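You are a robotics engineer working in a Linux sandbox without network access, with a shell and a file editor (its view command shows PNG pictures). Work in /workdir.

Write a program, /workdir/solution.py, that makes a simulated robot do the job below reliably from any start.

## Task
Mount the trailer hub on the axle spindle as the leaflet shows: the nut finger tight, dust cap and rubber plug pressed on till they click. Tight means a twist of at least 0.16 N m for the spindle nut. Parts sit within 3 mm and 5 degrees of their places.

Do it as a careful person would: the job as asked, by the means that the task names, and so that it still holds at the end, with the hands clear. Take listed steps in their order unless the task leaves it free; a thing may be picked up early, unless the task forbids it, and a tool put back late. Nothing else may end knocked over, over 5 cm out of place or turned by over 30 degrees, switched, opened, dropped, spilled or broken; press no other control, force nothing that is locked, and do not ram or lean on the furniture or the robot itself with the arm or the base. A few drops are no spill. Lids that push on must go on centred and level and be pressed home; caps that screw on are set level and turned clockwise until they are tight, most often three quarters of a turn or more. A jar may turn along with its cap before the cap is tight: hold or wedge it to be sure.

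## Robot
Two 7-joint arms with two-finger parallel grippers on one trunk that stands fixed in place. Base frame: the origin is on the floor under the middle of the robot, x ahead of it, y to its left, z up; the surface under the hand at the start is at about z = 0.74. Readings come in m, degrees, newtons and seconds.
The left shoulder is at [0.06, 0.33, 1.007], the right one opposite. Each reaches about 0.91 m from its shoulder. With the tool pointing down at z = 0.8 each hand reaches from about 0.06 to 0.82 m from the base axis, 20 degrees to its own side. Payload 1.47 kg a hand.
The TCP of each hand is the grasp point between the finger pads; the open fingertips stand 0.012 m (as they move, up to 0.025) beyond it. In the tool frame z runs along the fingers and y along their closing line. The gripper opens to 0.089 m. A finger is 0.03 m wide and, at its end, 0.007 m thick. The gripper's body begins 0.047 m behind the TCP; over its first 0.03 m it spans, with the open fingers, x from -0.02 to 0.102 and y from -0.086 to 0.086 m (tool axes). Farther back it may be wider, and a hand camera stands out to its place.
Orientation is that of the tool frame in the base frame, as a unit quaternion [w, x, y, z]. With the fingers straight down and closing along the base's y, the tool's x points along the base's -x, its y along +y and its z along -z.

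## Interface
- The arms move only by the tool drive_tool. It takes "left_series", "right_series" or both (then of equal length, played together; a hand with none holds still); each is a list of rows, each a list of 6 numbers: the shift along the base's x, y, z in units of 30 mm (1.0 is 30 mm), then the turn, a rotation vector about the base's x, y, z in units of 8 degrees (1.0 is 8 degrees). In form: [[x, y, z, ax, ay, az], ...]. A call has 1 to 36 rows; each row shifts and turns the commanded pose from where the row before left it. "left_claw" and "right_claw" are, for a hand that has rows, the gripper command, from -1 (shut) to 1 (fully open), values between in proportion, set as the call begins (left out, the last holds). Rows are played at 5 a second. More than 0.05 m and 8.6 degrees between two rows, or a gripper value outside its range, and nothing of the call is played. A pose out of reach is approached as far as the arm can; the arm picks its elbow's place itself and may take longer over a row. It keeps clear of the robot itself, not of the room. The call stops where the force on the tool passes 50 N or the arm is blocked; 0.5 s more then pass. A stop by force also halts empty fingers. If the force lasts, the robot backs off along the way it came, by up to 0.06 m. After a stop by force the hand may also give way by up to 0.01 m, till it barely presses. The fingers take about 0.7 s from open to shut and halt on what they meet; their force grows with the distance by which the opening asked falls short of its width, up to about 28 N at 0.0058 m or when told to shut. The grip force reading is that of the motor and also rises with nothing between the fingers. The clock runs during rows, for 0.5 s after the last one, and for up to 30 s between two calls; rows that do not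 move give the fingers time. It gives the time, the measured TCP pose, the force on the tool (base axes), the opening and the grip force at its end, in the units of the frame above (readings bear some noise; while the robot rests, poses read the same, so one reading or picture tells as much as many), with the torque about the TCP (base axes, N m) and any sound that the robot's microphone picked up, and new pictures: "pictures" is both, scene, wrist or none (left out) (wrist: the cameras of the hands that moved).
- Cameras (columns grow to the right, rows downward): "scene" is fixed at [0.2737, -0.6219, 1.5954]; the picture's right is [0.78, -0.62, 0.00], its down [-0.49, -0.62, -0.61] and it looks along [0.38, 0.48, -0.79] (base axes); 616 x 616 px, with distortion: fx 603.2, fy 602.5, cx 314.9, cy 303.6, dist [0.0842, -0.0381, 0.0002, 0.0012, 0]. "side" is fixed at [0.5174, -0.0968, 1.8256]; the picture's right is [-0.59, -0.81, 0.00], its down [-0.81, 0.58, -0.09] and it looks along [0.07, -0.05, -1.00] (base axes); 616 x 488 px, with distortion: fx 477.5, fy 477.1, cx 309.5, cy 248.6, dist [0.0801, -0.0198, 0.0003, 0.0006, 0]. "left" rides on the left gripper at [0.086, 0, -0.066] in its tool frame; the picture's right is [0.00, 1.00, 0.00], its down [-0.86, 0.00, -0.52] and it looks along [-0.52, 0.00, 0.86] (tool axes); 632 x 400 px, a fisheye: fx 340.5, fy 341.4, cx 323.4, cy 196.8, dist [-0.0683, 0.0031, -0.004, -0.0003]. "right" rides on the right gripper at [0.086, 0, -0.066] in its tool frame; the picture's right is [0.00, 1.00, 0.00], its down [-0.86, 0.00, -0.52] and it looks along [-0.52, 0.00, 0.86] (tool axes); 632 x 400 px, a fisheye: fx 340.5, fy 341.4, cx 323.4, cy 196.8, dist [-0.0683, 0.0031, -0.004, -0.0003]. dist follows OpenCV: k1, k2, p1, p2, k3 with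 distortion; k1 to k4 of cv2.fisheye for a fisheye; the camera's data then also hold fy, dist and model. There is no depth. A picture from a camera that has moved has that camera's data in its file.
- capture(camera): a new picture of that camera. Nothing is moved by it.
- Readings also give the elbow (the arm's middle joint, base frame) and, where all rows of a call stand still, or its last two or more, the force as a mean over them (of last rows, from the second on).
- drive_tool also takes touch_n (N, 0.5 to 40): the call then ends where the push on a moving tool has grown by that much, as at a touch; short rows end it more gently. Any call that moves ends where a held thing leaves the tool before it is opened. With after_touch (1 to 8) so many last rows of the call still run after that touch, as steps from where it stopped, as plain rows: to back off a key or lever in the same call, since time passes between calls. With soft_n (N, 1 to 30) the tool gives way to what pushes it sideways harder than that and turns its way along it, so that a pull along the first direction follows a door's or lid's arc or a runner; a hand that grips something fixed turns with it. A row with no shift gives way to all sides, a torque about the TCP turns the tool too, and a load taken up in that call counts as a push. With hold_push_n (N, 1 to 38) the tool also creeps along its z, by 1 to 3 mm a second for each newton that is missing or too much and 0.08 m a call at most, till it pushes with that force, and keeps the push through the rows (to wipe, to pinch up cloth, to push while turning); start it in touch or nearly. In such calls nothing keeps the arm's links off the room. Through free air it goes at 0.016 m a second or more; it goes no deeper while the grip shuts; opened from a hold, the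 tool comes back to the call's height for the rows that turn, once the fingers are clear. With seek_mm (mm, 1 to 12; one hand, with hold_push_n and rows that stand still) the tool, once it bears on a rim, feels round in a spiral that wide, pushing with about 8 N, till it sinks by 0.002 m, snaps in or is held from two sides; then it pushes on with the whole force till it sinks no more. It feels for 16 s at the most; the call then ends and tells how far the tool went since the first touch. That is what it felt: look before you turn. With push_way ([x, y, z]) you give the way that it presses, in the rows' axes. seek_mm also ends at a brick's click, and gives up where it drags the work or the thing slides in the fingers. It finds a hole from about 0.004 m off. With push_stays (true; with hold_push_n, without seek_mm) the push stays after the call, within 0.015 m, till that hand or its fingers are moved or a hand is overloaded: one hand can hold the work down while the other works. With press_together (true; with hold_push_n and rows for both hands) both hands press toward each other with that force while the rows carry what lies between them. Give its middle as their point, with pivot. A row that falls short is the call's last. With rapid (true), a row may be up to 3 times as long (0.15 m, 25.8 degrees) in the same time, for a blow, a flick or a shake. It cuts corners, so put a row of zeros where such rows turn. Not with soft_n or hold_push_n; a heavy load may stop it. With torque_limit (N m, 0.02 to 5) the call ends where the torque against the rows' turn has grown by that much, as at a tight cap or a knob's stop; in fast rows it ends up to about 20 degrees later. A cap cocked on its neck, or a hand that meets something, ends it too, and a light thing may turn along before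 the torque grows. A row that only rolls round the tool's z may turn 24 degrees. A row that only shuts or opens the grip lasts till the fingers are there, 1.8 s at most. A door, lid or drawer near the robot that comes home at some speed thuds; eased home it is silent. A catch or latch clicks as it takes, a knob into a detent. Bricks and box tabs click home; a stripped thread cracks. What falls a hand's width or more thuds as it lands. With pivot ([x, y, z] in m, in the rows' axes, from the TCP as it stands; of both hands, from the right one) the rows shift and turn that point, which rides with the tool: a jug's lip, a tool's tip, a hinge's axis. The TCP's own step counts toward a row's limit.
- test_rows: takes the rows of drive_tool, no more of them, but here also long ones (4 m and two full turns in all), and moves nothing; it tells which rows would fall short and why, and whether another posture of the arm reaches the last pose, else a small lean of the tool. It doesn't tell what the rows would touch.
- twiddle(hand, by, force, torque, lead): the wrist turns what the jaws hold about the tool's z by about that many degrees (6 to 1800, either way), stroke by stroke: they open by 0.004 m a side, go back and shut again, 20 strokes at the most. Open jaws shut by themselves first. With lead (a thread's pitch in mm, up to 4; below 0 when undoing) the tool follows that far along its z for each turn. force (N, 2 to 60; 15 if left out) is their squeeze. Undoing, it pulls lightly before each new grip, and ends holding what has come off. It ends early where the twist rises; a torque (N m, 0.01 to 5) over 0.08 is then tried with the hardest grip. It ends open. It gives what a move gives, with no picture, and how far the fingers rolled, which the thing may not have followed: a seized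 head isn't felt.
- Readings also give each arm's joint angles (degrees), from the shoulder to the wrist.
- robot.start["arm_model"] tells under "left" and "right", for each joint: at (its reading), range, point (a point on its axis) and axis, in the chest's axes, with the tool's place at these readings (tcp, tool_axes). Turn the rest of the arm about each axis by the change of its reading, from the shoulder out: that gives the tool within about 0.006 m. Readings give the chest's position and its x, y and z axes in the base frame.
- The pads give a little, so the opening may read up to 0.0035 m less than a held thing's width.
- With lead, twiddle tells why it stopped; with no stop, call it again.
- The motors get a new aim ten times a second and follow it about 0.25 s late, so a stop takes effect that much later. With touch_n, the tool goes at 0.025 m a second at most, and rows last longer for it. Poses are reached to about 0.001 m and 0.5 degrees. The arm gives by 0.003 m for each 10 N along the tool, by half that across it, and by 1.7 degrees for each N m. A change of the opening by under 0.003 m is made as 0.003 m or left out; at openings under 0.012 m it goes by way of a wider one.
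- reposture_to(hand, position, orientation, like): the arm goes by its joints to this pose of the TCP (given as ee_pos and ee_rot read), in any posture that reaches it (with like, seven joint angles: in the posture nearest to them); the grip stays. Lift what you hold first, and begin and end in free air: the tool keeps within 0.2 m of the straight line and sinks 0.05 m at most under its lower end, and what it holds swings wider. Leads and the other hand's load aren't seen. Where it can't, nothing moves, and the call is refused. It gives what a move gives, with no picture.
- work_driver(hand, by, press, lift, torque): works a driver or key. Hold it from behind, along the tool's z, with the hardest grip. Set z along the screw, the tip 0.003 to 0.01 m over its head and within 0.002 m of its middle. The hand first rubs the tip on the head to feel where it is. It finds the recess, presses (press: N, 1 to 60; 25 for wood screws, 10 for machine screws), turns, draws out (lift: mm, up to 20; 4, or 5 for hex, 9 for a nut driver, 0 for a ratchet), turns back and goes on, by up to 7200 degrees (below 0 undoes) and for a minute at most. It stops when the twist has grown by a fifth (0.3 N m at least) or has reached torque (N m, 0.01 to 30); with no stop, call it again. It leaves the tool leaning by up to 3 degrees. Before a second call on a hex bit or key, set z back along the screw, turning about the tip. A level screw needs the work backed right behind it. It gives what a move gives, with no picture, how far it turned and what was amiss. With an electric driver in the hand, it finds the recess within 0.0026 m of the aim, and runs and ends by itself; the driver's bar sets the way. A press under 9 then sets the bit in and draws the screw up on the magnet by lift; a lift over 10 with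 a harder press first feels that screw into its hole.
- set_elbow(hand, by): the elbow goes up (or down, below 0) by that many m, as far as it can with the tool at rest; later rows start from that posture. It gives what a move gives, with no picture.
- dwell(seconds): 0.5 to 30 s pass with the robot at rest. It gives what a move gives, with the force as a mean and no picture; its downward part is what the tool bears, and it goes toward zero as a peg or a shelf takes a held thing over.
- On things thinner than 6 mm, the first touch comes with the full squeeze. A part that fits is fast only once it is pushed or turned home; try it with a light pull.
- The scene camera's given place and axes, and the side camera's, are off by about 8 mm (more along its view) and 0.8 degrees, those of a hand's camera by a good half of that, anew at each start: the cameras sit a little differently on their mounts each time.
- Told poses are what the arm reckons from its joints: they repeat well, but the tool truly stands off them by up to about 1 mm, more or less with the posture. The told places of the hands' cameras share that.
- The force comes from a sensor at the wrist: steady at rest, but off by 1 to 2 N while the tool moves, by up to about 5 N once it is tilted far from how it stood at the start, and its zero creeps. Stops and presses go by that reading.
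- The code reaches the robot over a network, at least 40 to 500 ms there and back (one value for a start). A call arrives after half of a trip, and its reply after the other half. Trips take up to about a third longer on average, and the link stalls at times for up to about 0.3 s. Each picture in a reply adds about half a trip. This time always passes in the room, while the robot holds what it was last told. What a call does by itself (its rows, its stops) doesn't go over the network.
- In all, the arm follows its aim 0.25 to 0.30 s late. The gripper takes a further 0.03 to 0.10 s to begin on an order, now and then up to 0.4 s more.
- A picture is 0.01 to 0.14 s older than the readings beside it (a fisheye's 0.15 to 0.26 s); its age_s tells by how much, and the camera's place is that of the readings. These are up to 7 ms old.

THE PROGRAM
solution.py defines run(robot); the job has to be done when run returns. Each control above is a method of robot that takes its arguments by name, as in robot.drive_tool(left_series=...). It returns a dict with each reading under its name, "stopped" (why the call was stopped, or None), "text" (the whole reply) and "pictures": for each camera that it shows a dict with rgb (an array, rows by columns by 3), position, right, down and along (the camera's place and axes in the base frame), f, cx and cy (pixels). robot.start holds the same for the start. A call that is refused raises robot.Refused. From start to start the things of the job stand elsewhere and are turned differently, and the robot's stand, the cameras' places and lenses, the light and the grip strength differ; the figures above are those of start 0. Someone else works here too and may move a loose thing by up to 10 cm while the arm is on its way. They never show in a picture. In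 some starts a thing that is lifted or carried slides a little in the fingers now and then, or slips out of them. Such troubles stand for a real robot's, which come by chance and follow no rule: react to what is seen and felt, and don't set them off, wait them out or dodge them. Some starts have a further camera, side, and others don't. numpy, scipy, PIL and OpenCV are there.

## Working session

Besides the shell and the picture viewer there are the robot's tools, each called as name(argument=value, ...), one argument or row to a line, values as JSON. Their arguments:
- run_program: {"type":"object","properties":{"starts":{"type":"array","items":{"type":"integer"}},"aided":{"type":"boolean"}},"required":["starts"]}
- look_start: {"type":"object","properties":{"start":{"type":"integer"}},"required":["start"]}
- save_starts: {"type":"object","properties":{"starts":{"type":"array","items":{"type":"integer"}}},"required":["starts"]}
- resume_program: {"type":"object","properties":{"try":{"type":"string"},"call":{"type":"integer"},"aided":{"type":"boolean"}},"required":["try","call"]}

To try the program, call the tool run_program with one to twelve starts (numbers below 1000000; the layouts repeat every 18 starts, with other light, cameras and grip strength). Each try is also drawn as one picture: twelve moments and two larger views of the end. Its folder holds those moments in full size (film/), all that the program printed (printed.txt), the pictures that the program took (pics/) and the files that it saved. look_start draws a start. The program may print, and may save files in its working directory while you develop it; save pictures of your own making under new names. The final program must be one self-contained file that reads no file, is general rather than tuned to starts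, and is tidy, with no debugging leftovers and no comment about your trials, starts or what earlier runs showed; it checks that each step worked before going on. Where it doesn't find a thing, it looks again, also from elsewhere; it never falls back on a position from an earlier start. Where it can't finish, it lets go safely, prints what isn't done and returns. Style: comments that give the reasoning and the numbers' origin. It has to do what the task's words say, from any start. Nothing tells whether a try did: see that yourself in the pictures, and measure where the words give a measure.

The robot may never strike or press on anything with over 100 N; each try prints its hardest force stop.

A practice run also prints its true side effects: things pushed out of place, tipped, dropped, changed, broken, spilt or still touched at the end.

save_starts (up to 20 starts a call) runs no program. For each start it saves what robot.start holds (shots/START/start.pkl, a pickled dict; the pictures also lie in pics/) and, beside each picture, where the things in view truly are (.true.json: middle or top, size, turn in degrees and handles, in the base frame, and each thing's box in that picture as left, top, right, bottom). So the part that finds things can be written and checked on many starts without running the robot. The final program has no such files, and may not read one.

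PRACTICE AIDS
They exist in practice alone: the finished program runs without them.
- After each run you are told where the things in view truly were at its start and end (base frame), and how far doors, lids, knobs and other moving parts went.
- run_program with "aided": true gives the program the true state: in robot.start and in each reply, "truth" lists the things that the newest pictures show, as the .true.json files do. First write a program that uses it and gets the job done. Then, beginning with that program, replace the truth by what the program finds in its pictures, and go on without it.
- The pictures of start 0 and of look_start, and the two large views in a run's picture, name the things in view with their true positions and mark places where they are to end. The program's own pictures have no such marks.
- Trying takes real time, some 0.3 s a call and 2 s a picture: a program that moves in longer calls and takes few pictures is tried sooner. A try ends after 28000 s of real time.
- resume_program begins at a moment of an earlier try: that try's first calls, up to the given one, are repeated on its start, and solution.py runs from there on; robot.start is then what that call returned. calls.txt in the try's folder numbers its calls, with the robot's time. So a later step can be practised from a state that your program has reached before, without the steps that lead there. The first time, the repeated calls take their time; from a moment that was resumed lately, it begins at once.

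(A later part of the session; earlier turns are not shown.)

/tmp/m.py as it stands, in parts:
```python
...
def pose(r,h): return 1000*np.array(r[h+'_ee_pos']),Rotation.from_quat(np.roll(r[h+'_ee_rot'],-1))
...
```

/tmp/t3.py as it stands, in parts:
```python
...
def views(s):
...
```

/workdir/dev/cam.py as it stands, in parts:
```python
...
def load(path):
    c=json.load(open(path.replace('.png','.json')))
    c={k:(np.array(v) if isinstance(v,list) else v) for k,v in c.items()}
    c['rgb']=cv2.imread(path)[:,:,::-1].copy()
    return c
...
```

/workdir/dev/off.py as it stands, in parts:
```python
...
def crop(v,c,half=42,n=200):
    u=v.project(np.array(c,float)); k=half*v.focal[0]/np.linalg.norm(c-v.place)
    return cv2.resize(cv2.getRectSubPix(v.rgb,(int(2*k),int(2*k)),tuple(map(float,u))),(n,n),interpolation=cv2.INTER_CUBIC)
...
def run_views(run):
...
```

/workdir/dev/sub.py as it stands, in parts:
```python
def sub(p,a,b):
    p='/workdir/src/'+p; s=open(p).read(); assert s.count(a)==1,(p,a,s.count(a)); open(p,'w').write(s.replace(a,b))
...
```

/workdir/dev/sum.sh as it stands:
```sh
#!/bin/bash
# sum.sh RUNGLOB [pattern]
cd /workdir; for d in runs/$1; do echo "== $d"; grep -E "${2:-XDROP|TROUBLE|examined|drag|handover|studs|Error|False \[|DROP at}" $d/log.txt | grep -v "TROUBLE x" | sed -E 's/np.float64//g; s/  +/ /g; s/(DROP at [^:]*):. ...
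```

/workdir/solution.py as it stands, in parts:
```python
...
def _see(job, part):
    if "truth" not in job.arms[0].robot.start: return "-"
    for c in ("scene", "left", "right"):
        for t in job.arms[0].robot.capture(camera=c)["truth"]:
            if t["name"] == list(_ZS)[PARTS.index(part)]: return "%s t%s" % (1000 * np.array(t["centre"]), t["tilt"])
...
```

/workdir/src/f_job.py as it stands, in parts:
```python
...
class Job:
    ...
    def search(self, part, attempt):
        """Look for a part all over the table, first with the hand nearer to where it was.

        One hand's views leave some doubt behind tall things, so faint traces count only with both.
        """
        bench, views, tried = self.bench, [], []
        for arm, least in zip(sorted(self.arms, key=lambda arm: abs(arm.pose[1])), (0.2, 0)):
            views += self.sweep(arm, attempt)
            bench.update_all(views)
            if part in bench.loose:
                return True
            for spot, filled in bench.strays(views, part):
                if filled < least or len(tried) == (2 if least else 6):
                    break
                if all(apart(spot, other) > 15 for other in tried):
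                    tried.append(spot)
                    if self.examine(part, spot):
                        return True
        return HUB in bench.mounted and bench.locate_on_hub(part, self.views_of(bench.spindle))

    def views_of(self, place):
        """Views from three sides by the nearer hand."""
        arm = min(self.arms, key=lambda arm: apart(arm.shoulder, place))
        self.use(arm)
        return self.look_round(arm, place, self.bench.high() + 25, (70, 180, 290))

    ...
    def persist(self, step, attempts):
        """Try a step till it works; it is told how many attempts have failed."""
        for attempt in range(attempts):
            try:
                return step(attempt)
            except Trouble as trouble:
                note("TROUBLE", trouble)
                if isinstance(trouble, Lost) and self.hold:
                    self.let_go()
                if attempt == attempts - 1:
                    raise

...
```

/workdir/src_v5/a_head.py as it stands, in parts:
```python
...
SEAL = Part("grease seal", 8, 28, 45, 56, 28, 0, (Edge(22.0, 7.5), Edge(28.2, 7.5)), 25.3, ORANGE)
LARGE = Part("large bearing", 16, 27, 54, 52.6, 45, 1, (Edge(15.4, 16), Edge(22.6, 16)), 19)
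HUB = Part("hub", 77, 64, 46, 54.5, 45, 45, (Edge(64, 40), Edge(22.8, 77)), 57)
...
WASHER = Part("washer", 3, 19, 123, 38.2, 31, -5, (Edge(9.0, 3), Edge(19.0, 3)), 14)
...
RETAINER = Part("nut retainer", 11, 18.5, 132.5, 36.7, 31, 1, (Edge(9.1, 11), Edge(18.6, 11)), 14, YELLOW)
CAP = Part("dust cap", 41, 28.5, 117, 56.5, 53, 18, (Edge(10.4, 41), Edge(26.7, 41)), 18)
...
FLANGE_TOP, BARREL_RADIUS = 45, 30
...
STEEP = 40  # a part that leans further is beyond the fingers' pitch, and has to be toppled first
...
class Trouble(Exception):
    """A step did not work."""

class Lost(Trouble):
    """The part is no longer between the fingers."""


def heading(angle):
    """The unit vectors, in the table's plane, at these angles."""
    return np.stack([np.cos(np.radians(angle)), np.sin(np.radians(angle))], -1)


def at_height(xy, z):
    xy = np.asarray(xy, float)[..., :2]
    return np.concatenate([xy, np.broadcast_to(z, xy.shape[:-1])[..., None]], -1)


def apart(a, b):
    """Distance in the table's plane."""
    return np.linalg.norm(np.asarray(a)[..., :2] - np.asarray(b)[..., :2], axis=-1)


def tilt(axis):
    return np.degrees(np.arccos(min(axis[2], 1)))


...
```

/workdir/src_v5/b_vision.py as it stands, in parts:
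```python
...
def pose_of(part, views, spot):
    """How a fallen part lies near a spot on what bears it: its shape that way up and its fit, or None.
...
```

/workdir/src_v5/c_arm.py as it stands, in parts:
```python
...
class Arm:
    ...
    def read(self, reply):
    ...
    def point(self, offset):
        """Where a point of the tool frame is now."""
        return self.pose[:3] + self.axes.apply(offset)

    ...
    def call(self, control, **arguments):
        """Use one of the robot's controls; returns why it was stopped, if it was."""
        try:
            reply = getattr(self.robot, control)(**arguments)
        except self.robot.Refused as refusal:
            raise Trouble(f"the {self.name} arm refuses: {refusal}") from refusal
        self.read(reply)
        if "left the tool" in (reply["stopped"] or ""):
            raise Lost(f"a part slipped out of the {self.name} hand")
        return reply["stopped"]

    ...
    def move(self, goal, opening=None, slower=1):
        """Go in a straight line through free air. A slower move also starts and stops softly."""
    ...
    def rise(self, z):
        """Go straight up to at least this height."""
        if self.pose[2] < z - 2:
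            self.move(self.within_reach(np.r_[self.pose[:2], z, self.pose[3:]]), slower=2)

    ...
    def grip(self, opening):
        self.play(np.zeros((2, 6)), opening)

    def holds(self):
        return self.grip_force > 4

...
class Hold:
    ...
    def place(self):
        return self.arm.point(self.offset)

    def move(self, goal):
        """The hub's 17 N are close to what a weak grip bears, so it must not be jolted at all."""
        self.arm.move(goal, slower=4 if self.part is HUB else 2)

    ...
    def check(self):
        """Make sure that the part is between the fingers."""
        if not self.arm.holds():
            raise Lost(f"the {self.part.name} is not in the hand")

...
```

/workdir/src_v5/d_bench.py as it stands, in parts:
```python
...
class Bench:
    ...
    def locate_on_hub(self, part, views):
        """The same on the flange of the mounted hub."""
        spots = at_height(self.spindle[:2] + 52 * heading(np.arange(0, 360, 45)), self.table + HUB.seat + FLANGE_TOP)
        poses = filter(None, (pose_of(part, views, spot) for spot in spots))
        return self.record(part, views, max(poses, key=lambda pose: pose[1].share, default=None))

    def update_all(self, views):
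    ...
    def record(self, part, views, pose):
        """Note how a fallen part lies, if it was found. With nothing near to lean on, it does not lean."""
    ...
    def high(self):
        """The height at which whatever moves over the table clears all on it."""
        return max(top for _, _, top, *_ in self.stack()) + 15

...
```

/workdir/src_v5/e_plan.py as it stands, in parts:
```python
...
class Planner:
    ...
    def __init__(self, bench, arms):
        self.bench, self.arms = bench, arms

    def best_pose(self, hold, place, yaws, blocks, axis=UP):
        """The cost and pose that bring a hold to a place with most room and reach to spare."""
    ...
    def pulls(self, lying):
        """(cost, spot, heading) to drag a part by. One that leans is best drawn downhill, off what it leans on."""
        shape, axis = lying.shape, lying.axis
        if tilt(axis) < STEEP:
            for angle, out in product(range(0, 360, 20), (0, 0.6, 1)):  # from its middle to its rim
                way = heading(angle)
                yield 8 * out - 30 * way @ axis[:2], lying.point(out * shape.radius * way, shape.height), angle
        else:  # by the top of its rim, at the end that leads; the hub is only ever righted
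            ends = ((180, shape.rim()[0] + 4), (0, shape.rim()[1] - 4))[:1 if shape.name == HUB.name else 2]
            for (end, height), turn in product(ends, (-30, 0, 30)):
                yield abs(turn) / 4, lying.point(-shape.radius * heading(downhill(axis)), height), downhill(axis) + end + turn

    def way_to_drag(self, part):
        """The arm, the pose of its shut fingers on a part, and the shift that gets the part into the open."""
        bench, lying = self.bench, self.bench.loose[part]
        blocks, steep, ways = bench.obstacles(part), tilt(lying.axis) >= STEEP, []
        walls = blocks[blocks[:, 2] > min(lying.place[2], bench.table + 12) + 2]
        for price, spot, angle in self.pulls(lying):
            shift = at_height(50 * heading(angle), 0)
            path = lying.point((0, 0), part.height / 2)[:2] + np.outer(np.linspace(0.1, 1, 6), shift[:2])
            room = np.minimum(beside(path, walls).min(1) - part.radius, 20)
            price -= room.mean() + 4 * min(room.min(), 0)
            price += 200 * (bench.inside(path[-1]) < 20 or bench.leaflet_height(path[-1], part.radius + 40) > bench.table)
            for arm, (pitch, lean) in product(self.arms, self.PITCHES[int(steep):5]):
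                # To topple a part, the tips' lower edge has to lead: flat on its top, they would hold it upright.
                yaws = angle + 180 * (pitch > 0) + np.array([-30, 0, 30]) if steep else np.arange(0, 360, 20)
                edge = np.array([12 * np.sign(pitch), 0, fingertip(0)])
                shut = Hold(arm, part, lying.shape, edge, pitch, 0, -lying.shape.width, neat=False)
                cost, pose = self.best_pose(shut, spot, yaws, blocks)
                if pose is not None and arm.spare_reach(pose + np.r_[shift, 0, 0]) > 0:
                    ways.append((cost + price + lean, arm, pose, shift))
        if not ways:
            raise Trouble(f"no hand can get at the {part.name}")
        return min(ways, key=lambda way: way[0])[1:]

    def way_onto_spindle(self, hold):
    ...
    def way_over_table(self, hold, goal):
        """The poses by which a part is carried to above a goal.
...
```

View /workdir/v/a.png

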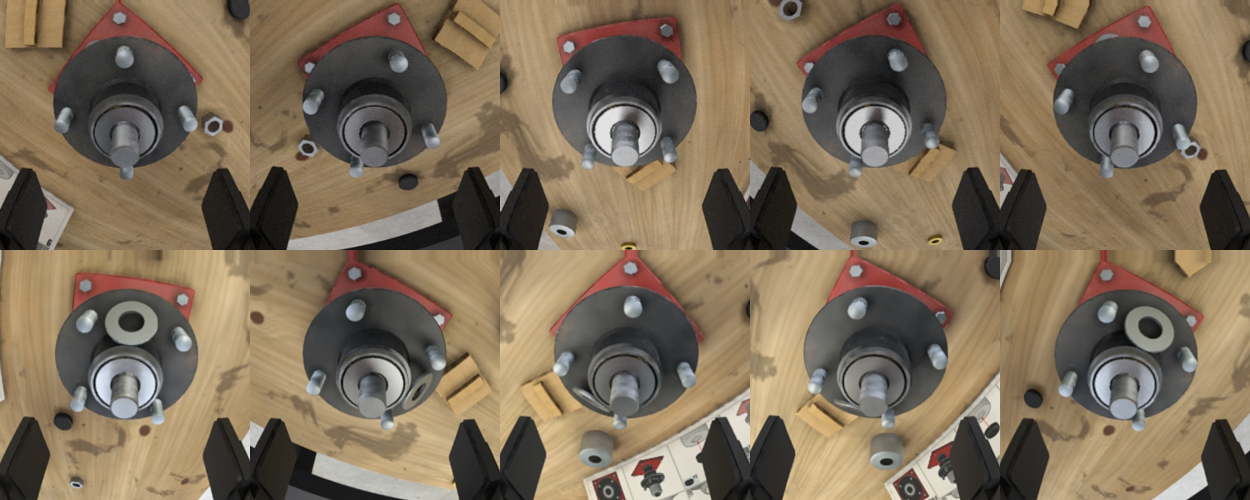

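```bash
cd /workdir; cat > /tmp/a.py <<'E'
def note(*a): pass
exec(open('/workdir/dev/off.py').read())
calls,W,get=run_views('034_start145')
for n,nm,who,kw,r in calls:
    if 128<=n<=137 and nm!='capture': print(n,who[1:4],1000*np.array(r['right_ee_pos']),r['right_contact_force'],r['right_moment'],r['right_grip_width'],r['right_grasp_force'],(np.sum(kw.get('right_series',[[0]*6]),0)*[30,30,30,8,8,8]).round(),r.get('heard'),str(r['stopped'])[:300])
ks=[k for k in W if 118<=k<=175]; ks=ks[:3]+ks[-2:]; print(ks)
cv2.imwrite('v/a.png',np.hstack([crop(get(k),(609,-85,753),75,250) for k in ks])[...,::-1])
calls,W,get=run_views('034_start136')
for n,nm,who,kw,r in calls:
    if 799<=n<=806 and nm!='capture': print(n,who[1:4],1000*np.array(r['right_ee_pos']),r['right_contact_force'],(np.sum(kw.get('right_series',[[0]*6]),0)*[30,30,30,8,8,8]).round(),str(r['stopped'])[:100])
ks=[k for k in W if 792<=k<=813][-5:]; print(ks)
im=cv2.imread('v/a.png'); cv2.imwrite('v/a.png',np.vstack([im,np.hstack([crop(get(k),(650,-118,743),75,250) for k in ks])[...,::-1]]))
E
python3 /tmp/a.py; grep -E "^(6[6-9][0-9]|7[0-9][0-9]|8[0-2][0-9]) examined" runs/034_start136/log.txt | cut -c1-120
```

```text
128 ['play', 'settle', 'pick'] [609.  -85.7 799.6] [-0.3, 0.2, 0.7] [-0.02, -0.03, 0.0] 0.0636 0.0 [-0.  0. -3.  0.  0.  0.] None None
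129 ['play', 'lower', 'take'] [608.8 -85.8 776.7] [-0.1, 0.2, 0.2] [-0.02, -0.02, 0.01] 0.0636 0.1 [  0.   0. -23.   0.   0.   0.] None None
130 ['play', 'grip', 'take'] [608.7 -86.  776.6] [-0.1, -0.1, 0.4] [0.0, -0.01, 0.01] 0.0556 28.0 [0. 0. 0. 0. 0. 0.] None None
131 ['play', 'move', 'move'] [608.6 -85.2 780.2] [0.0, 0.2, 0.0] [-0.03, 0.01, 0.01] 0.0276 0.1 [ 0.  0. 91.  0.  0.  0.] None stopped in row 3 (right hand): the force on the tool passed its limit at 50 N (the readings are from after the stop); the commanded pose is now the measured one
132 ['play', 'move', 'move'] [608.8 -85.5 867.8] [-0.1, 0.3, 0.1] [-0.04, 0.0, 0.0] 0.0276 0.2 [ 0.  0. 88.  0.  0.  0.] None None
133 ['play', 'move', 'move'] [ 611.4 -290.2  855.5] [-0.1, 0.7, -0.8] [-0.08, -0.06, -0.03] 0.0276 0.1 [   3. -205.  -12.   11.  -18.  -66.] None None
134 ['play', 'move', 'move'] [ 611.5 -290.2  856.7] [-0.4, 0.5, -0.4] [-0.05, -0.07, -0.03] 0.0276 0.0 [ 0.  0.  1. -0.  0. -0.] None None
135 ['play', 'lower', 'set_down'] [ 611.7 -290.3  769. ] [0.0, 0.5, -0.5] [-0.09, -0.06, -0.03] 0.0276 0.2 [   0.    0. -102.    0.    0.    0.] None stopped in row 32 (right hand): the force on the tool changed by as much as was asked; the commanded pose now lies on the row's line, as far along as the tool got
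136 ['play', 'grip', 'let_go'] [ 611.7 -290.3  768.9] [-0.1, 0.6, -0.6] [-0.07, -0.04, -0.03] 0.0676 0.0 [0. 0. 0. 0. 0. 0.] None None
137 ['play', 'move', 'rise'] [ 611.6 -289.7  929. ] [0.1, 0.3, -0.8] [-0.03, -0.04, -0.02] 0.0676 0.1 [  0.   0. 160.  -0.   0.  -0.] None None
[118, 120, 122, 173, 175]
800 ['play', 'move', 'drag'] [ 638.9 -128.5  928.5] [1.6, 0.2, 0.3] [ 11.  -1.   0.  18.  -2. -90.] None
801 ['play', 'move', 'drag'] [ 637.8 -128.1  777.5] [1.7, 0.0, 0.5] [  -1.    0. -151.   -0.    0.    0.] None
802 ['play', 'lower', 'drag'] [ 638.2 -128.8  770. ] [1.7, 0.4, 0.8] [  0.   0. -16.   0.   0.   0.] stopped in row 5 (right hand): the force on the tool changed by as much as was asked; the commanded 
803 ['play', 'drag', 'fetch'] [ 601.6 -158.9  767.9] [3.5, 2.2, 4.3] [-38. -32.   0.   0.   0.   0.] None
804 ['play', 'drag', 'fetch'] [ 599.6 -160.3  783.8] [1.6, 0.1, 0.2] [ 0.  0. 20.  0.  0.  0.] None
805 ['play', 'move', 'rise'] [ 599.9 -160.4  930.1] [1.7, 0.3, 0.4] [  0.   0. 145.   0.   0.   0.] None
806 ['play', 'move', 'park'] [ 339.6 -440.  1039.9] [1.9, 0.3, 0.1] [-260. -280.  110.   -3.   18.  -61.] None
[797, 799, 809, 811, 813]
662 examined washer True [ 656.65 -119.31  741.35] 0.00 true None
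674 examined washer True [ 649.48 -125.58  741.35] 0.00 true [ 649. -127.  741.] t180
686 examined washer True [ 610.84 -139.54  741.35] 0.00 true [ 610. -140.  741.] t180
724 examined washer True [ 649.47 -111.85  746.96] 17.60 true [ 649. -113.  747.] t18
759 examined washer True [ 652.29 -112.54  746.29] 16.48 true [ 652. -114.  747.] t18
771 examined washer True [ 649.68 -118.38  741.35] 0.00 true [ 649. -119.  741.] t0
785 examined washer True [ 650.02 -118.19  741.35] 0.00 true [ 650. -119.  741.] t0
799 examined washer True [ 650.44 -118.19  741.35] 0.00 true [ 650. -119.  741.] t0
813 examined washer True [ 650.89 -118.13  741.35] 0.00 true [ 651. -119.  741.] t0
827 examined washer True [ 651.46 -118.16  741.35] 0.00 true [ 651. -119.  741.] t0
```

View /workdir/v/a.png

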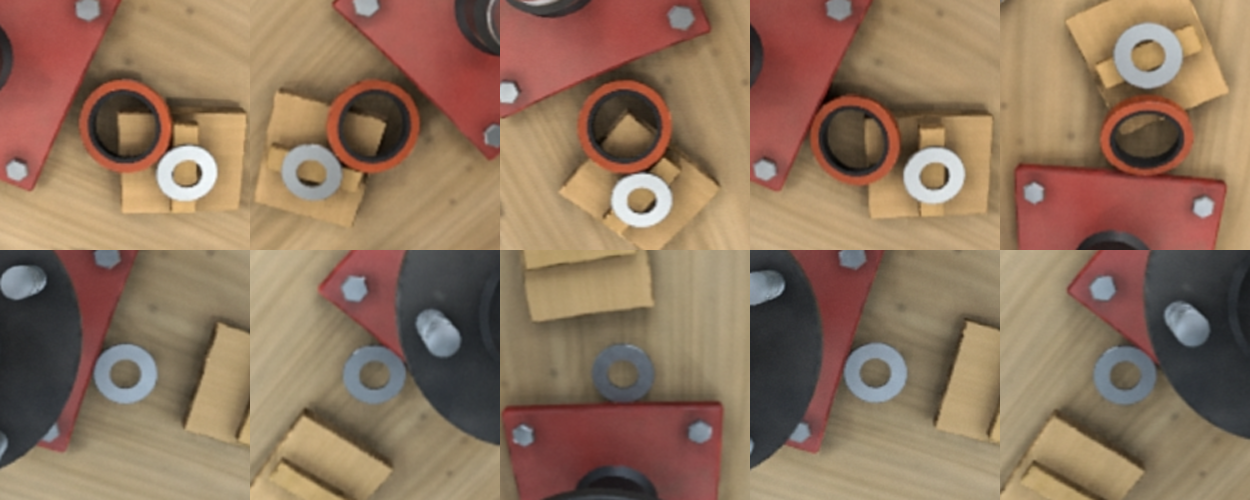

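```bash
cd /workdir; python3 - <<'E'
import glob,pickle
out=[]
for d in sorted(glob.glob('runs/0[2-3]*')):
    try: C=pickle.load(open(d+'/calls.pkl','rb'))
    except: continue
    for n,nm,who,kw,r in C:
        if 'left the tool' in str(r.get('stopped')):
            h='left' if 'left hand' in r['stopped'] else 'right'; out.append(r[h+'_grasp_force'])
print(out)
E
cat > /tmp/a.py <<'E'
def note(*a): print('  ',*[x for x in a[2:]]) if a[0]=='pose' and a[3] else 0
exec(open('/workdir/dev/off.py').read())
for run,rng,sp,part in (('034_start146',(577,585),(609.75,-29.25),WASHER),('034_start136',(1180,1225),(660,-30),RETAINER)):
    calls,W,get=run_views(run)
    ks=[k for k in W if rng[0]<=k<=rng[1]][-5:] if part is WASHER else [k for k in W if rng[0]<=k<=rng[1]][-3:]; V=[get(k) for k in ks]; print(ks)
    for nv in (1,2):
        print(nv)
        for spot in at_height(np.array(sp)+52*heading(np.arange(0,360,45)),831):
            pose_of(part,sorted(V,key=lambda v:apart(v.place,spot))[:nv],spot)
E
python3 /tmp/a.py | sed -E 's/np.float64//g; s/array//g; s/  +/ /g' | cut -c1-200
```

```text
[0.1, 0.2, 0.1, 0.0, 0.0, 0.0, 2.1, 0.1, 0.0, 0.0, 0.1, 0.1, 0.1, 0.0, 0.0, 0.1, 0.0, 0.1, 0.1, 0.1, 0.6, 0.1, 0.1, 0.0, 0.1, 12.6, 0.1, 0.1, 0.0, 0.0, 0.0, 0.0, 0.2, 0.1, 0.1, 0.0, 0.1, 0.1, 0.8, 0.0, 0.1, 0.2, 0.0, 0.0, 0.0, 0.1, 0.0, 0.1, 0.0, 0.0, 0.1, 0.0]
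[577, 579, 581, 583, 585]
1
 [609.75 -81.25 831. ] [(True, 0.54, ([610.95, -69.84, 847.79]), 49, 0.98), (True, 0.8, ([610.89, -68.97, 836.14]), 7, 0.58), (True, 0.75, ([611.16, -70.83, 841.67]), 24, 0.61)]
 [646.52 -66.02 831. ] [(True, 0.25, ([642.72, -65.52, 848.17]), 50, 0.4)]
2
 [609.75 -81.25 831. ] [(True, 0.44, ([610.84, -68.63, 843.71]), 48, 0.98), (True, 0.71, ([610.89, -71.22, 843.96]), 18, 0.57), (True, 0.68, ([610.38, -70.38, 840.73]), 16, 0.53)]
[1221, 1223, 1225]
1
 [660. -82. 831.] [(True, 0.85, ([651.32, -83.41, 829.75]), 2, 1.0), (True, 0.85, ([651.63, -83.67, 830.84]), 2, 1.0), (True, 0.78, ([651.87, -83.57, 831.66]), 2, 1.0)]
2
 [660. -82. 831.] [(True, 0.63, ([651.04, -82.53, 827.8 ]), 0, 0.97), (True, 0.34, ([651.17, -82.58, 828.02]), 1, 0.99), (False, 0.45, ([650.78, -82.3 , 836.65]), 16, 0.57)]
```

```bash
cd /workdir; python3 - <<'E'
import sys; sys.path[:0]=['/workdir/dev']
from sub import *
sub('a_head.py','''class Lost(Trouble):
    """The part is no longer between the fingers."""


''','')
sub('c_arm.py','raise Lost(f"a part slipped','raise Trouble(f"a part slipped')
sub('c_arm.py','raise Lost(f"the {self.part.name} is not','raise Trouble(f"the {self.part.name} is not')
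sub('f_job.py','if isinstance(trouble, Lost) and self.hold:','if self.hold and not self.hold.arm.holds():')
sub('d_bench.py','''        """The same on the flange of the mounted hub."""
        spots = at_height(self.spindle[:2] + 52 * heading(np.arange(0, 360, 45)), self.table + HUB.seat + FLANGE_TOP)
        poses = filter(None, (pose_of(part, views, spot) for spot in spots))
        return self.record(part, views, max(poses, key=lambda pose: pose[1].share, default=None))
''','''        """The same on the flange of the mounted hub. Its barrel hides each spot from all but the nearest views."""
        spots = at_height(self.spindle[:2] + 52 * heading(np.arange(0, 360, 45)), self.table + HUB.seat + FLANGE_TOP)
        poses = (pose_of(part, sorted(views, key=lambda view: apart(view.place, spot))[:2], spot) for spot in spots)
        best = max(filter(None, poses), key=lambda pose: pose[1].share, default=None)
        return bool(best) and best[1].share > 0.6 and self.record(part, views, best)
''')
sub('f_job.py','''bench.locate_on_hub(part, self.views_of(bench.spindle))''','''bench.locate_on_hub(part, self.views_of(bench.spindle, range(44, 317, 68)))''')
sub('f_job.py','''    def views_of(self, place):
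        """Views from three sides by the nearer hand."""''','''    def views_of(self, place, turns=(70, 180, 290)):
        """Views from several sides by the nearer hand."""''')
sub('f_job.py','''self.bench.high() + 25, (70, 180, 290))''','''self.bench.high() + 25, turns)''')
sub('e_plan.py','''        if tilt(axis) < STEEP:
            for angle, out in product(range(0, 360, 20), (0, 0.6, 1)):  # from its middle to its rim
                way = heading(angle)
                yield 8 * out - 30 * way @ axis[:2], lying.point(out * shape.radius * way, shape.height), angle
        else:  # by the top of its rim, at the end that leads; the hub is only ever righted
''','''        if tilt(axis) < (STEEP if shape.name == HUB.name else 60):
            for angle, out in product(range(0, 360, 20), (0, 0.6, 1)):  # from its bore, where the tips hook in, to its rim
                way = heading(angle)
                yield 20 * out - 30 * way @ axis[:2], lying.point(out * shape.radius * way, shape.height), angle
        if tilt(axis) >= STEEP:  # by the top of its rim, at the end that leads; the hub is only ever righted
''')
sub('e_plan.py','''            price -= room.mean() + 4 * min(room.min(), 0)
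''','''            price += 25 * sum(apart(spot, tried) < 10 for tried in self.dragged) - room.mean() - 4 * min(room.min(), 0)
''')
sub('e_plan.py','''                    ways.append((cost + price + lean, arm, pose, shift))
        if not ways:
            raise Trouble(f"no hand can get at the {part.name}")
        return min(ways, key=lambda way: way[0])[1:]
''','''                    ways.append((cost + price + lean, spot, arm, pose, shift))
        if not ways:
            raise Trouble(f"no hand can get at the {part.name}")
        _, spot, *way = min(ways, key=lambda way: way[0])
        self.dragged.append(spot)
        return way
''')
sub('e_plan.py','''        self.bench, self.arms = bench, arms
''','''        self.bench, self.arms = bench, arms
        self.dragged = []  # spots at which drags began: if a part is still there, another spot is worth a try
''')
E
sed -i 's/Lost(/Trouble(/' dev/exp_*.py; grep -n Lost src/*.py dev/exp_*.py
cat > dev/exp_drop2.py <<'E'

import random
_carry, _done = Job.carry, {}
def _dcarry(self, goal):
    hold, arm = self.hold, self.hold.arm
    if hold.part in (SEAL, LARGE, HUB, CAP) or _done.get(hold.part, 0) >= 2 or apart(goal, self.bench.spindle) > 40: return _carry(self, goal)
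    _done[hold.part] = _done.get(hold.part, 0) + 1
    path = np.array([arm.pose] + self.planner.way_over_table(hold, goal))
    s = np.r_[0, np.cumsum(np.linalg.norm(np.diff(path[:, :3], axis=0), axis=1) + 1e-6)]
    u = s[-1] - random.random() * min(s[-1], 130)
    for p, k in zip(path[1:], s[1:]):
        if k < u: hold.move(p)
    hold.move([np.interp(u, s, c) for c in path.T])
    at = hold.place() - self.bench.spindle
    arm.grip(hold.shape.width + 6); arm.grip(hold.shape.width + 25); arm.rise(self.bench.high() + 25)
    note("XDROP", hold.part.name, "r %.0f z %.0f" % (np.hypot(*at[:2]), at[2]), "spindle", self.bench.spindle[:2], "->", _see(self, hold.part))
    raise Trouble("x")
Job.carry = _dcarry
E
dev/build.sh; cat dev/exp_drop2.py >> solution.py
```

```text
dev/exp_hub.py:26:            except Lost: out.append("LOST")
dev/exp_turn.py:13:            if job.hold and not isinstance(t, Lost): job.set_down()
1696 solution.py
```

run_program(
  starts=[137,139,147,149],
  aided=true,
)

```text
start 137: the program ran to its end; ended at 2413 s after 937 calls; force stops 0; side effects: none; picture: runs/035_start137/film.png
truly, at the start (base frame, m): grease seal middle [0.693, -0.182, 0.744], turned -16.0 degrees; large bearing middle [0.566, 0.352, 0.748], turned -165.0 degrees; trailer hub middle [0.477, 0.201, 0.778], turned 90.0 degrees; small bearing middle [0.614, -0.349, 0.747], turned 132.0 degrees; thrust washer middle [0.537, -0.157, 0.762], turned -85.0 degrees; nut retainer middle [0.615, -0.091, 0.745], turned -84.0 degrees; spindle nut middle [0.521, -0.072, 0.747], turned 166.0 degrees; dust cap middle [0.408, -0.184, 0.76], turned 117.0 degrees; grease plug middle [0.497, 0.085, 0.746], turned -134.0 degrees
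truly, at the end (base frame, m): grease seal middle [0.61, 0.021, 0.789], turned 22.0 degrees; large bearing middle [0.61, 0.02, 0.802], turned 175.0 degrees; trailer hub middle [0.61, 0.021, 0.824], turned 117.0 degrees; small bearing middle [0.61, 0.02, 0.855], turned 34.0 degrees; thrust washer middle [0.645, -0.044, 0.769], turned -149.0 degrees; nut retainer middle [0.649, -0.121, 0.745], turned -108.0 degrees; spindle nut middle [0.521, -0.072, 0.747], turned 166.0 degrees; dust cap middle [0.408, -0.184, 0.76], turned 117.0 degrees; grease plug middle [0.497, 0.085, 0.746], turned -134.0 degrees
Not done, as the washer is not in the hand. Still to be mounted: washer, nut, nut retainer, dust cap, rubber plug
937 calls; ['171 TROUBLE x', '264 TROUBLE x', '331 TROUBLE x', '470 TROUBLE no hand can bring the washer to the spindle', '493 TROUBLE the washer is not in the hand', '558 TROUBLE x']

start 139: the program ran to its end; ended at 1680 s after 728 calls; force stops 0; side effects: none; picture: runs/035_start139/film.png
truly, at the start (base frame, m): grease seal middle [0.345, 0.077, 0.744], turned -35.0 degrees; large bearing middle [0.602, 0.161, 0.748], turned -25.0 degrees; trailer hub middle [0.443, 0.222, 0.778], turned 101.0 degrees; small bearing middle [0.366, -0.405, 0.747], turned -5.0 degrees; thrust washer middle [0.626, -0.165, 0.762], turned -95.0 degrees; nut retainer middle [0.404, -0.219, 0.745], turned 5.0 degrees; spindle nut middle [0.318, 0.164, 0.747], turned -63.0 degrees; dust cap middle [0.356, -0.048, 0.76], turned -67.0 degrees; grease plug middle [0.45, 0.362, 0.746], turned -14.0 degrees
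truly, at the end (base frame, m): grease seal middle [0.51, 0.019, 0.789], turned -20.0 degrees; large bearing middle [0.51, 0.02, 0.802], turned -39.0 degrees; trailer hub middle [0.51, 0.02, 0.824], turned 94.0 degrees; small bearing middle [0.51, 0.02, 0.855], turned -66.0 degrees; thrust washer middle [0.584, -0.069, 0.741], turned -69.0 degrees; nut retainer middle [0.404, -0.219, 0.745], turned 5.0 degrees; spindle nut middle [0.318, 0.164, 0.747], turned -63.0 degrees; dust cap middle [0.354, -0.05, 0.76], turned -70.0 degrees; grease plug middle [0.45, 0.362, 0.746], turned -14.0 degrees
Not done, as a part slipped out of the right hand. Still to be mounted: washer, nut, nut retainer, dust cap, rubber plug
728 calls; ['171 TROUBLE x', '237 TROUBLE the small bearing is not seen on the spindle', '330 TROUBLE a part slipped out of the left hand', '383 TROUBLE a part slipped out of the right hand', '428 TROUBLE x', '497 TROUBLE x']

start 147: the program ran to its end; ended at 605 s after 291 calls; force stops 0; side effects: none; picture: runs/035_start147/film.png
truly, at the start (base frame, m): grease seal middle [0.456, -0.304, 0.744], turned 75.0 degrees; large bearing middle [0.732, 0.247, 0.748], turned 119.0 degrees; trailer hub middle [0.526, 0.159, 0.778], turned 96.0 degrees; small bearing middle [0.539, -0.085, 0.747], turned 103.0 degrees; thrust washer middle [0.526, -0.204, 0.762], turned -68.0 degrees; nut retainer middle [0.708, -0.165, 0.745], turned 6.0 degrees; spindle nut middle [0.678, 0.166, 0.747], turned -101.0 degrees; dust cap middle [0.589, -0.337, 0.76], turned 125.0 degrees; grease plug middle [0.554, 0.314, 0.746], turned 105.0 degrees; washer rest middle [0.526, -0.204, 0.75], turned -68.0 degrees
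truly, at the end (base frame, m): grease seal middle [0.61, 0.02, 0.789], turned 110.0 degrees; large bearing middle [0.61, 0.02, 0.802], turned 106.0 degrees; trailer hub middle [0.61, 0.02, 0.824], turned 93.0 degrees; small bearing middle [0.61, 0.02, 0.855], turned 96.0 degrees; thrust washer middle [0.526, -0.216, 0.761], turned -79.0 degrees; nut retainer middle [0.708, -0.165, 0.745], turned 6.0 degrees; spindle nut middle [0.678, 0.166, 0.747], turned -101.0 degrees; dust cap middle [0.589, -0.337, 0.76], turned 125.0 degrees; grease plug middle [0.554, 0.314, 0.746], turned 105.0 degrees; washer rest middle [0.525, -0.229, 0.75], turned -81.0 degrees
Not done, as no hand can get at the washer. Still to be mounted: washer, nut, nut retainer, dust cap, rubber plug
291 calls; ['170 TROUBLE x', '213 TROUBLE x', '289 TROUBLE no hand can get at the washer', '289 TROUBLE no hand can get at the washer', '289 TROUBLE no hand can get at the washer', '289 TROUBLE no hand can get at the washer']

start 149: the program ran to its end; ended at 3675 s after 1564 calls; force stops 0; side effects: none; picture: runs/035_start149/film.png
truly, at the start (base frame, m): grease seal middle [0.445, -0.435, 0.744], turned -138.0 degrees; large bearing middle [0.444, 0.071, 0.748], turned 151.0 degrees; trailer hub middle [0.604, 0.121, 0.778], turned -128.0 degrees; small bearing middle [0.635, -0.234, 0.747], turned -20.0 degrees; thrust washer middle [0.586, -0.355, 0.762], turned -104.0 degrees; nut retainer middle [0.465, -0.539, 0.745], turned 152.0 degrees; spindle nut middle [0.438, 0.31, 0.747], turned 27.0 degrees; dust cap middle [0.439, -0.254, 0.76], turned 34.0 degrees; grease plug middle [0.608, -0.013, 0.746], turned 58.0 degrees; washer rest middle [0.586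, -0.355, 0.75], turned -104.0 degrees
truly, at the end (base frame, m): grease seal middle [0.51, -0.13, 0.789], turned -94.0 degrees; trailer hub middle [0.51, -0.129, 0.824], turned 177.0 degrees; small bearing middle [0.51, -0.13, 0.855], turned 121.0 degrees; thrust washer middle [0.511, -0.13, 0.864], turned -130.0 degrees; nut retainer middle [0.51, -0.13, 0.877], turned 107.0 degrees; spindle nut middle [0.51, -0.13, 0.873], turned -41.0 degrees; dust cap middle [0.51, -0.129, 0.877], turned 44.0 degrees; grease plug middle [0.522, -0.116, 0.904], turned 51.0 degrees; washer rest middle [0.586, -0.355, 0.75], turned -104.0 degrees
Not done, as the rubber plug is not seen on the spindle. Still to be mounted: rubber plug
1564 calls; ['170 TROUBLE x', '224 TROUBLE x', '328 TROUBLE x', '427 TROUBLE the washer is not in the hand', '469 TROUBLE x', '551 TROUBLE x']
```

```bash
cd /workdir; dev/sum.sh '035_*' 'XDROP|TROUBLE|drag|Error|False \[' 130 | sed -E 's/spindle \[[^]]*\] //'
```

```text
== runs/035_start137
171 XDROP small bearing r 111 z 164 -> [612. -91. 758.] t0
224 choose small bearing right [ 611.92 -90.21 780.78 -246.76 -0. ] False [-0.04 0.11 29.26] -0.28
264 XDROP small bearing r 101 z 164 -> [631. -74. 747.] t0
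331 XDROP washer r 5 z 169 -> [587. -75. 741.] t0
362 drag washer left [590.68 -67.83 768.49 60. 10. ] [50. 0. 0.]
376 drag washer right [ 616.47 -67.13 768.49 -260. 10. ] [50. 0. 0.]
388 drag washer right [ 628.11 -66.99 768.49 -260. 10. ] [50. 0. 0.]
400 drag washer right [ 608. -67.1 768.49 -280. 10. ] [-50. 0. 0.]
412 drag washer right [ 616.39 -67.15 768.49 -260. 10. ] [50. 0. 0.]
424 drag washer right [ 628.08 -67.1 768.49 -260. 10. ] [50. 0. 0.]
436 drag washer right [ 629.01 -80.33 768.49 -240. 10. ] [ 38.3 -32.14 0. ]
470 TROUBLE no hand can bring the washer to the spindle
470 drag washer right [ 612.65 -76.85 768.49 -260. 10. ] [-38.3 -32.14 0. ]
482 choose washer right [ 584.8 -107.45 765.13 -160. 0. ] False [ 6. 0. 25.61] 0.00
493 TROUBLE the washer is not in the hand
524 drag washer right [ 590.8 -106.29 766.77 -180. 0. ] [38.3 32.14 0. ]
558 XDROP washer r 21 z 165 -> [633. -24. 829.] t0
644 drag washer left [646.08 -46.63 858.27 120. -10. ] [ 25. -43.3 0. ]
741 TROUBLE the washer is not to be seen any more
833 TROUBLE the washer is not seen on the spindle
934 TROUBLE the washer is not in the hand
== runs/035_start139
171 XDROP small bearing r 37 z 165 -> [377. -88. 760.] t77
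237 TROUBLE the small bearing is not seen on the spindle
305 drag small bearing right [ 379.35 -82.55 810.4 -132. -10. ] [-10.4 -48.91 0. ]
317 examined small bearing False [ 354.5 -116.91 747.13] 0.00 true [ 354. -117. 747.] t180
330 TROUBLE a part slipped out of the left hand
357 examined small bearing False [ 355.99 -108.44 747.13] 0.00 true None
383 TROUBLE a part slipped out of the right hand
428 XDROP small bearing r 88 z 164 -> [363. 1. 747.] t0
497 XDROP washer r 106 z 169 -> [570. -72. 741.] t0
533 TROUBLE the washer is not in the hand
572 TROUBLE the washer is not in the hand
610 TROUBLE the washer is not in the hand
648 TROUBLE the washer is not in the hand
687 TROUBLE a part slipped out of the right hand
725 TROUBLE a part slipped out of the right hand
== runs/035_start147
170 XDROP small bearing r 110 z 164 -> [558. -76. 747.] t0
213 XDROP small bearing r 73 z 164 -> [ 479. -191. 755.] t25
237 choose small bearing left [ 477.54 -191.65 776.45 145.01 0. ] False [ 3.43 0. 28.48] 25.41
289 TROUBLE no hand can get at the washer
289 TROUBLE no hand can get at the washer
289 TROUBLE no hand can get at the washer
289 TROUBLE no hand can get at the washer
289 TROUBLE no hand can get at the washer
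289 TROUBLE no hand can get at the washer
289 TROUBLE no hand can get at the washer
== runs/035_start149
170 XDROP small bearing r 16 z 165 -> [ 575. -268. 747.] t180
193 examined small bearing False [ 574.27 -268.26 747.18] 0.00 true [ 575. -268. 747.] t180
224 XDROP small bearing r 61 z 235 -> [489. -25. 747.] t180
254 examined small bearing False [488.51 -25.52 747.18] 0.00 true [489. -25. 747.] t180
328 XDROP washer r 26 z 169 -> [ 525. -189. 829.] t180
416 choose washer right [ 526.94 -199.69 853.87 -73.3 -0. ] False [10.99 0.01 25.61] -0.48
427 TROUBLE the washer is not in the hand
469 XDROP washer r 98 z 164 -> [ 543. -223. 741.] t180
492 drag washer right [ 539.65 -220.95 769.58 -220. 20. ] [ -8.68 -49.24 0. ]
551 XDROP nut r 42 z 165 -> [498. -82. 835.] t0
631 drag nut right [493.29 -59.82 869.19 -80. -10. ] [-8.68 49.24 0. ]
706 XDROP nut r 63 z 164 -> None
827 XDROP nut retainer r 111 z 164 -> [ 497. -246. 745.] t0
884 XDROP nut retainer r 110 z 164 -> [ 496. -219. 745.] t180
907 examined nut retainer False [ 494.86 -219.43 745.18] 0.00 true [ 496. -219. 745.] t180
907 choose nut retainer right [ 494.86 -217.27 767.51 -270. 10. ] False [ 6.96 -0. 27.03] 10.00
917 TROUBLE the fingers met something on their way down to the nut retainer
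940 examined nut retainer False [ 494.67 -219.46 745.18] 0.00 true [ 496. -219. 745.] t180
940 drag nut retainer right [ 497.92 -222.91 776.65 -280. 10. ] [ 8.68 -49.24 0. ]
952 examined nut retainer False [ 505.48 -268.65 745.18] 0.00 true None
1056 XDROP rubber plug r 20 z 173 -> [ 522. -116. 904.] t0
1142 TROUBLE the rubber plug is not seen on the spindle
1226 TROUBLE the rubber plug is not seen on the spindle
1311 TROUBLE the rubber plug is not seen on the spindle
1397 TROUBLE the rubber plug is not seen on the spindle
1476 TROUBLE the rubber plug is not seen on the spindle
1562 TROUBLE the rubber plug is not seen on the spindle
```

```bash
cd /workdir && ls && cat dev/build.sh && wc -l src/* && cat dev/sum.sh && ls runs | tail -8
```

```text
__pycache__
dev
pics
runs
shots
solution.py
src
src_v1
src_v2
src_v3
src_v4
src_v5
start0
v
#!/bin/bash
cd /workdir; if [ "$1" = final ]; then cat src/[a-y]_*.py | grep -v '^ *note(' > solution.py; else cat src/[a-z]_*.py > solution.py; fi; python3 -m py_compile solution.py && wc -l solution.py
  169 src/a_head.py
  301 src/b_vision.py
  209 src/c_arm.py
  289 src/d_bench.py
  181 src/e_plan.py
  497 src/f_job.py
   50 src/z_dev.py
 1696 total
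#!/bin/bash
# sum.sh RUNGLOB [pattern]
cd /workdir; for d in runs/$1; do echo "== $d"; grep -E "${2:-XDROP|TROUBLE|examined|drag|handover|studs|Error|False \[|DROP at}" $d/log.txt | grep -v "TROUBLE x" | sed -E 's/np.float64//g; s/  +/ /g; s/(DROP at [^:]*):.*/\1/' | cut -c1-${3:-170}; done
034_start136
034_start140
034_start145
034_start146
035_start137
035_start139
035_start147
035_start149
```

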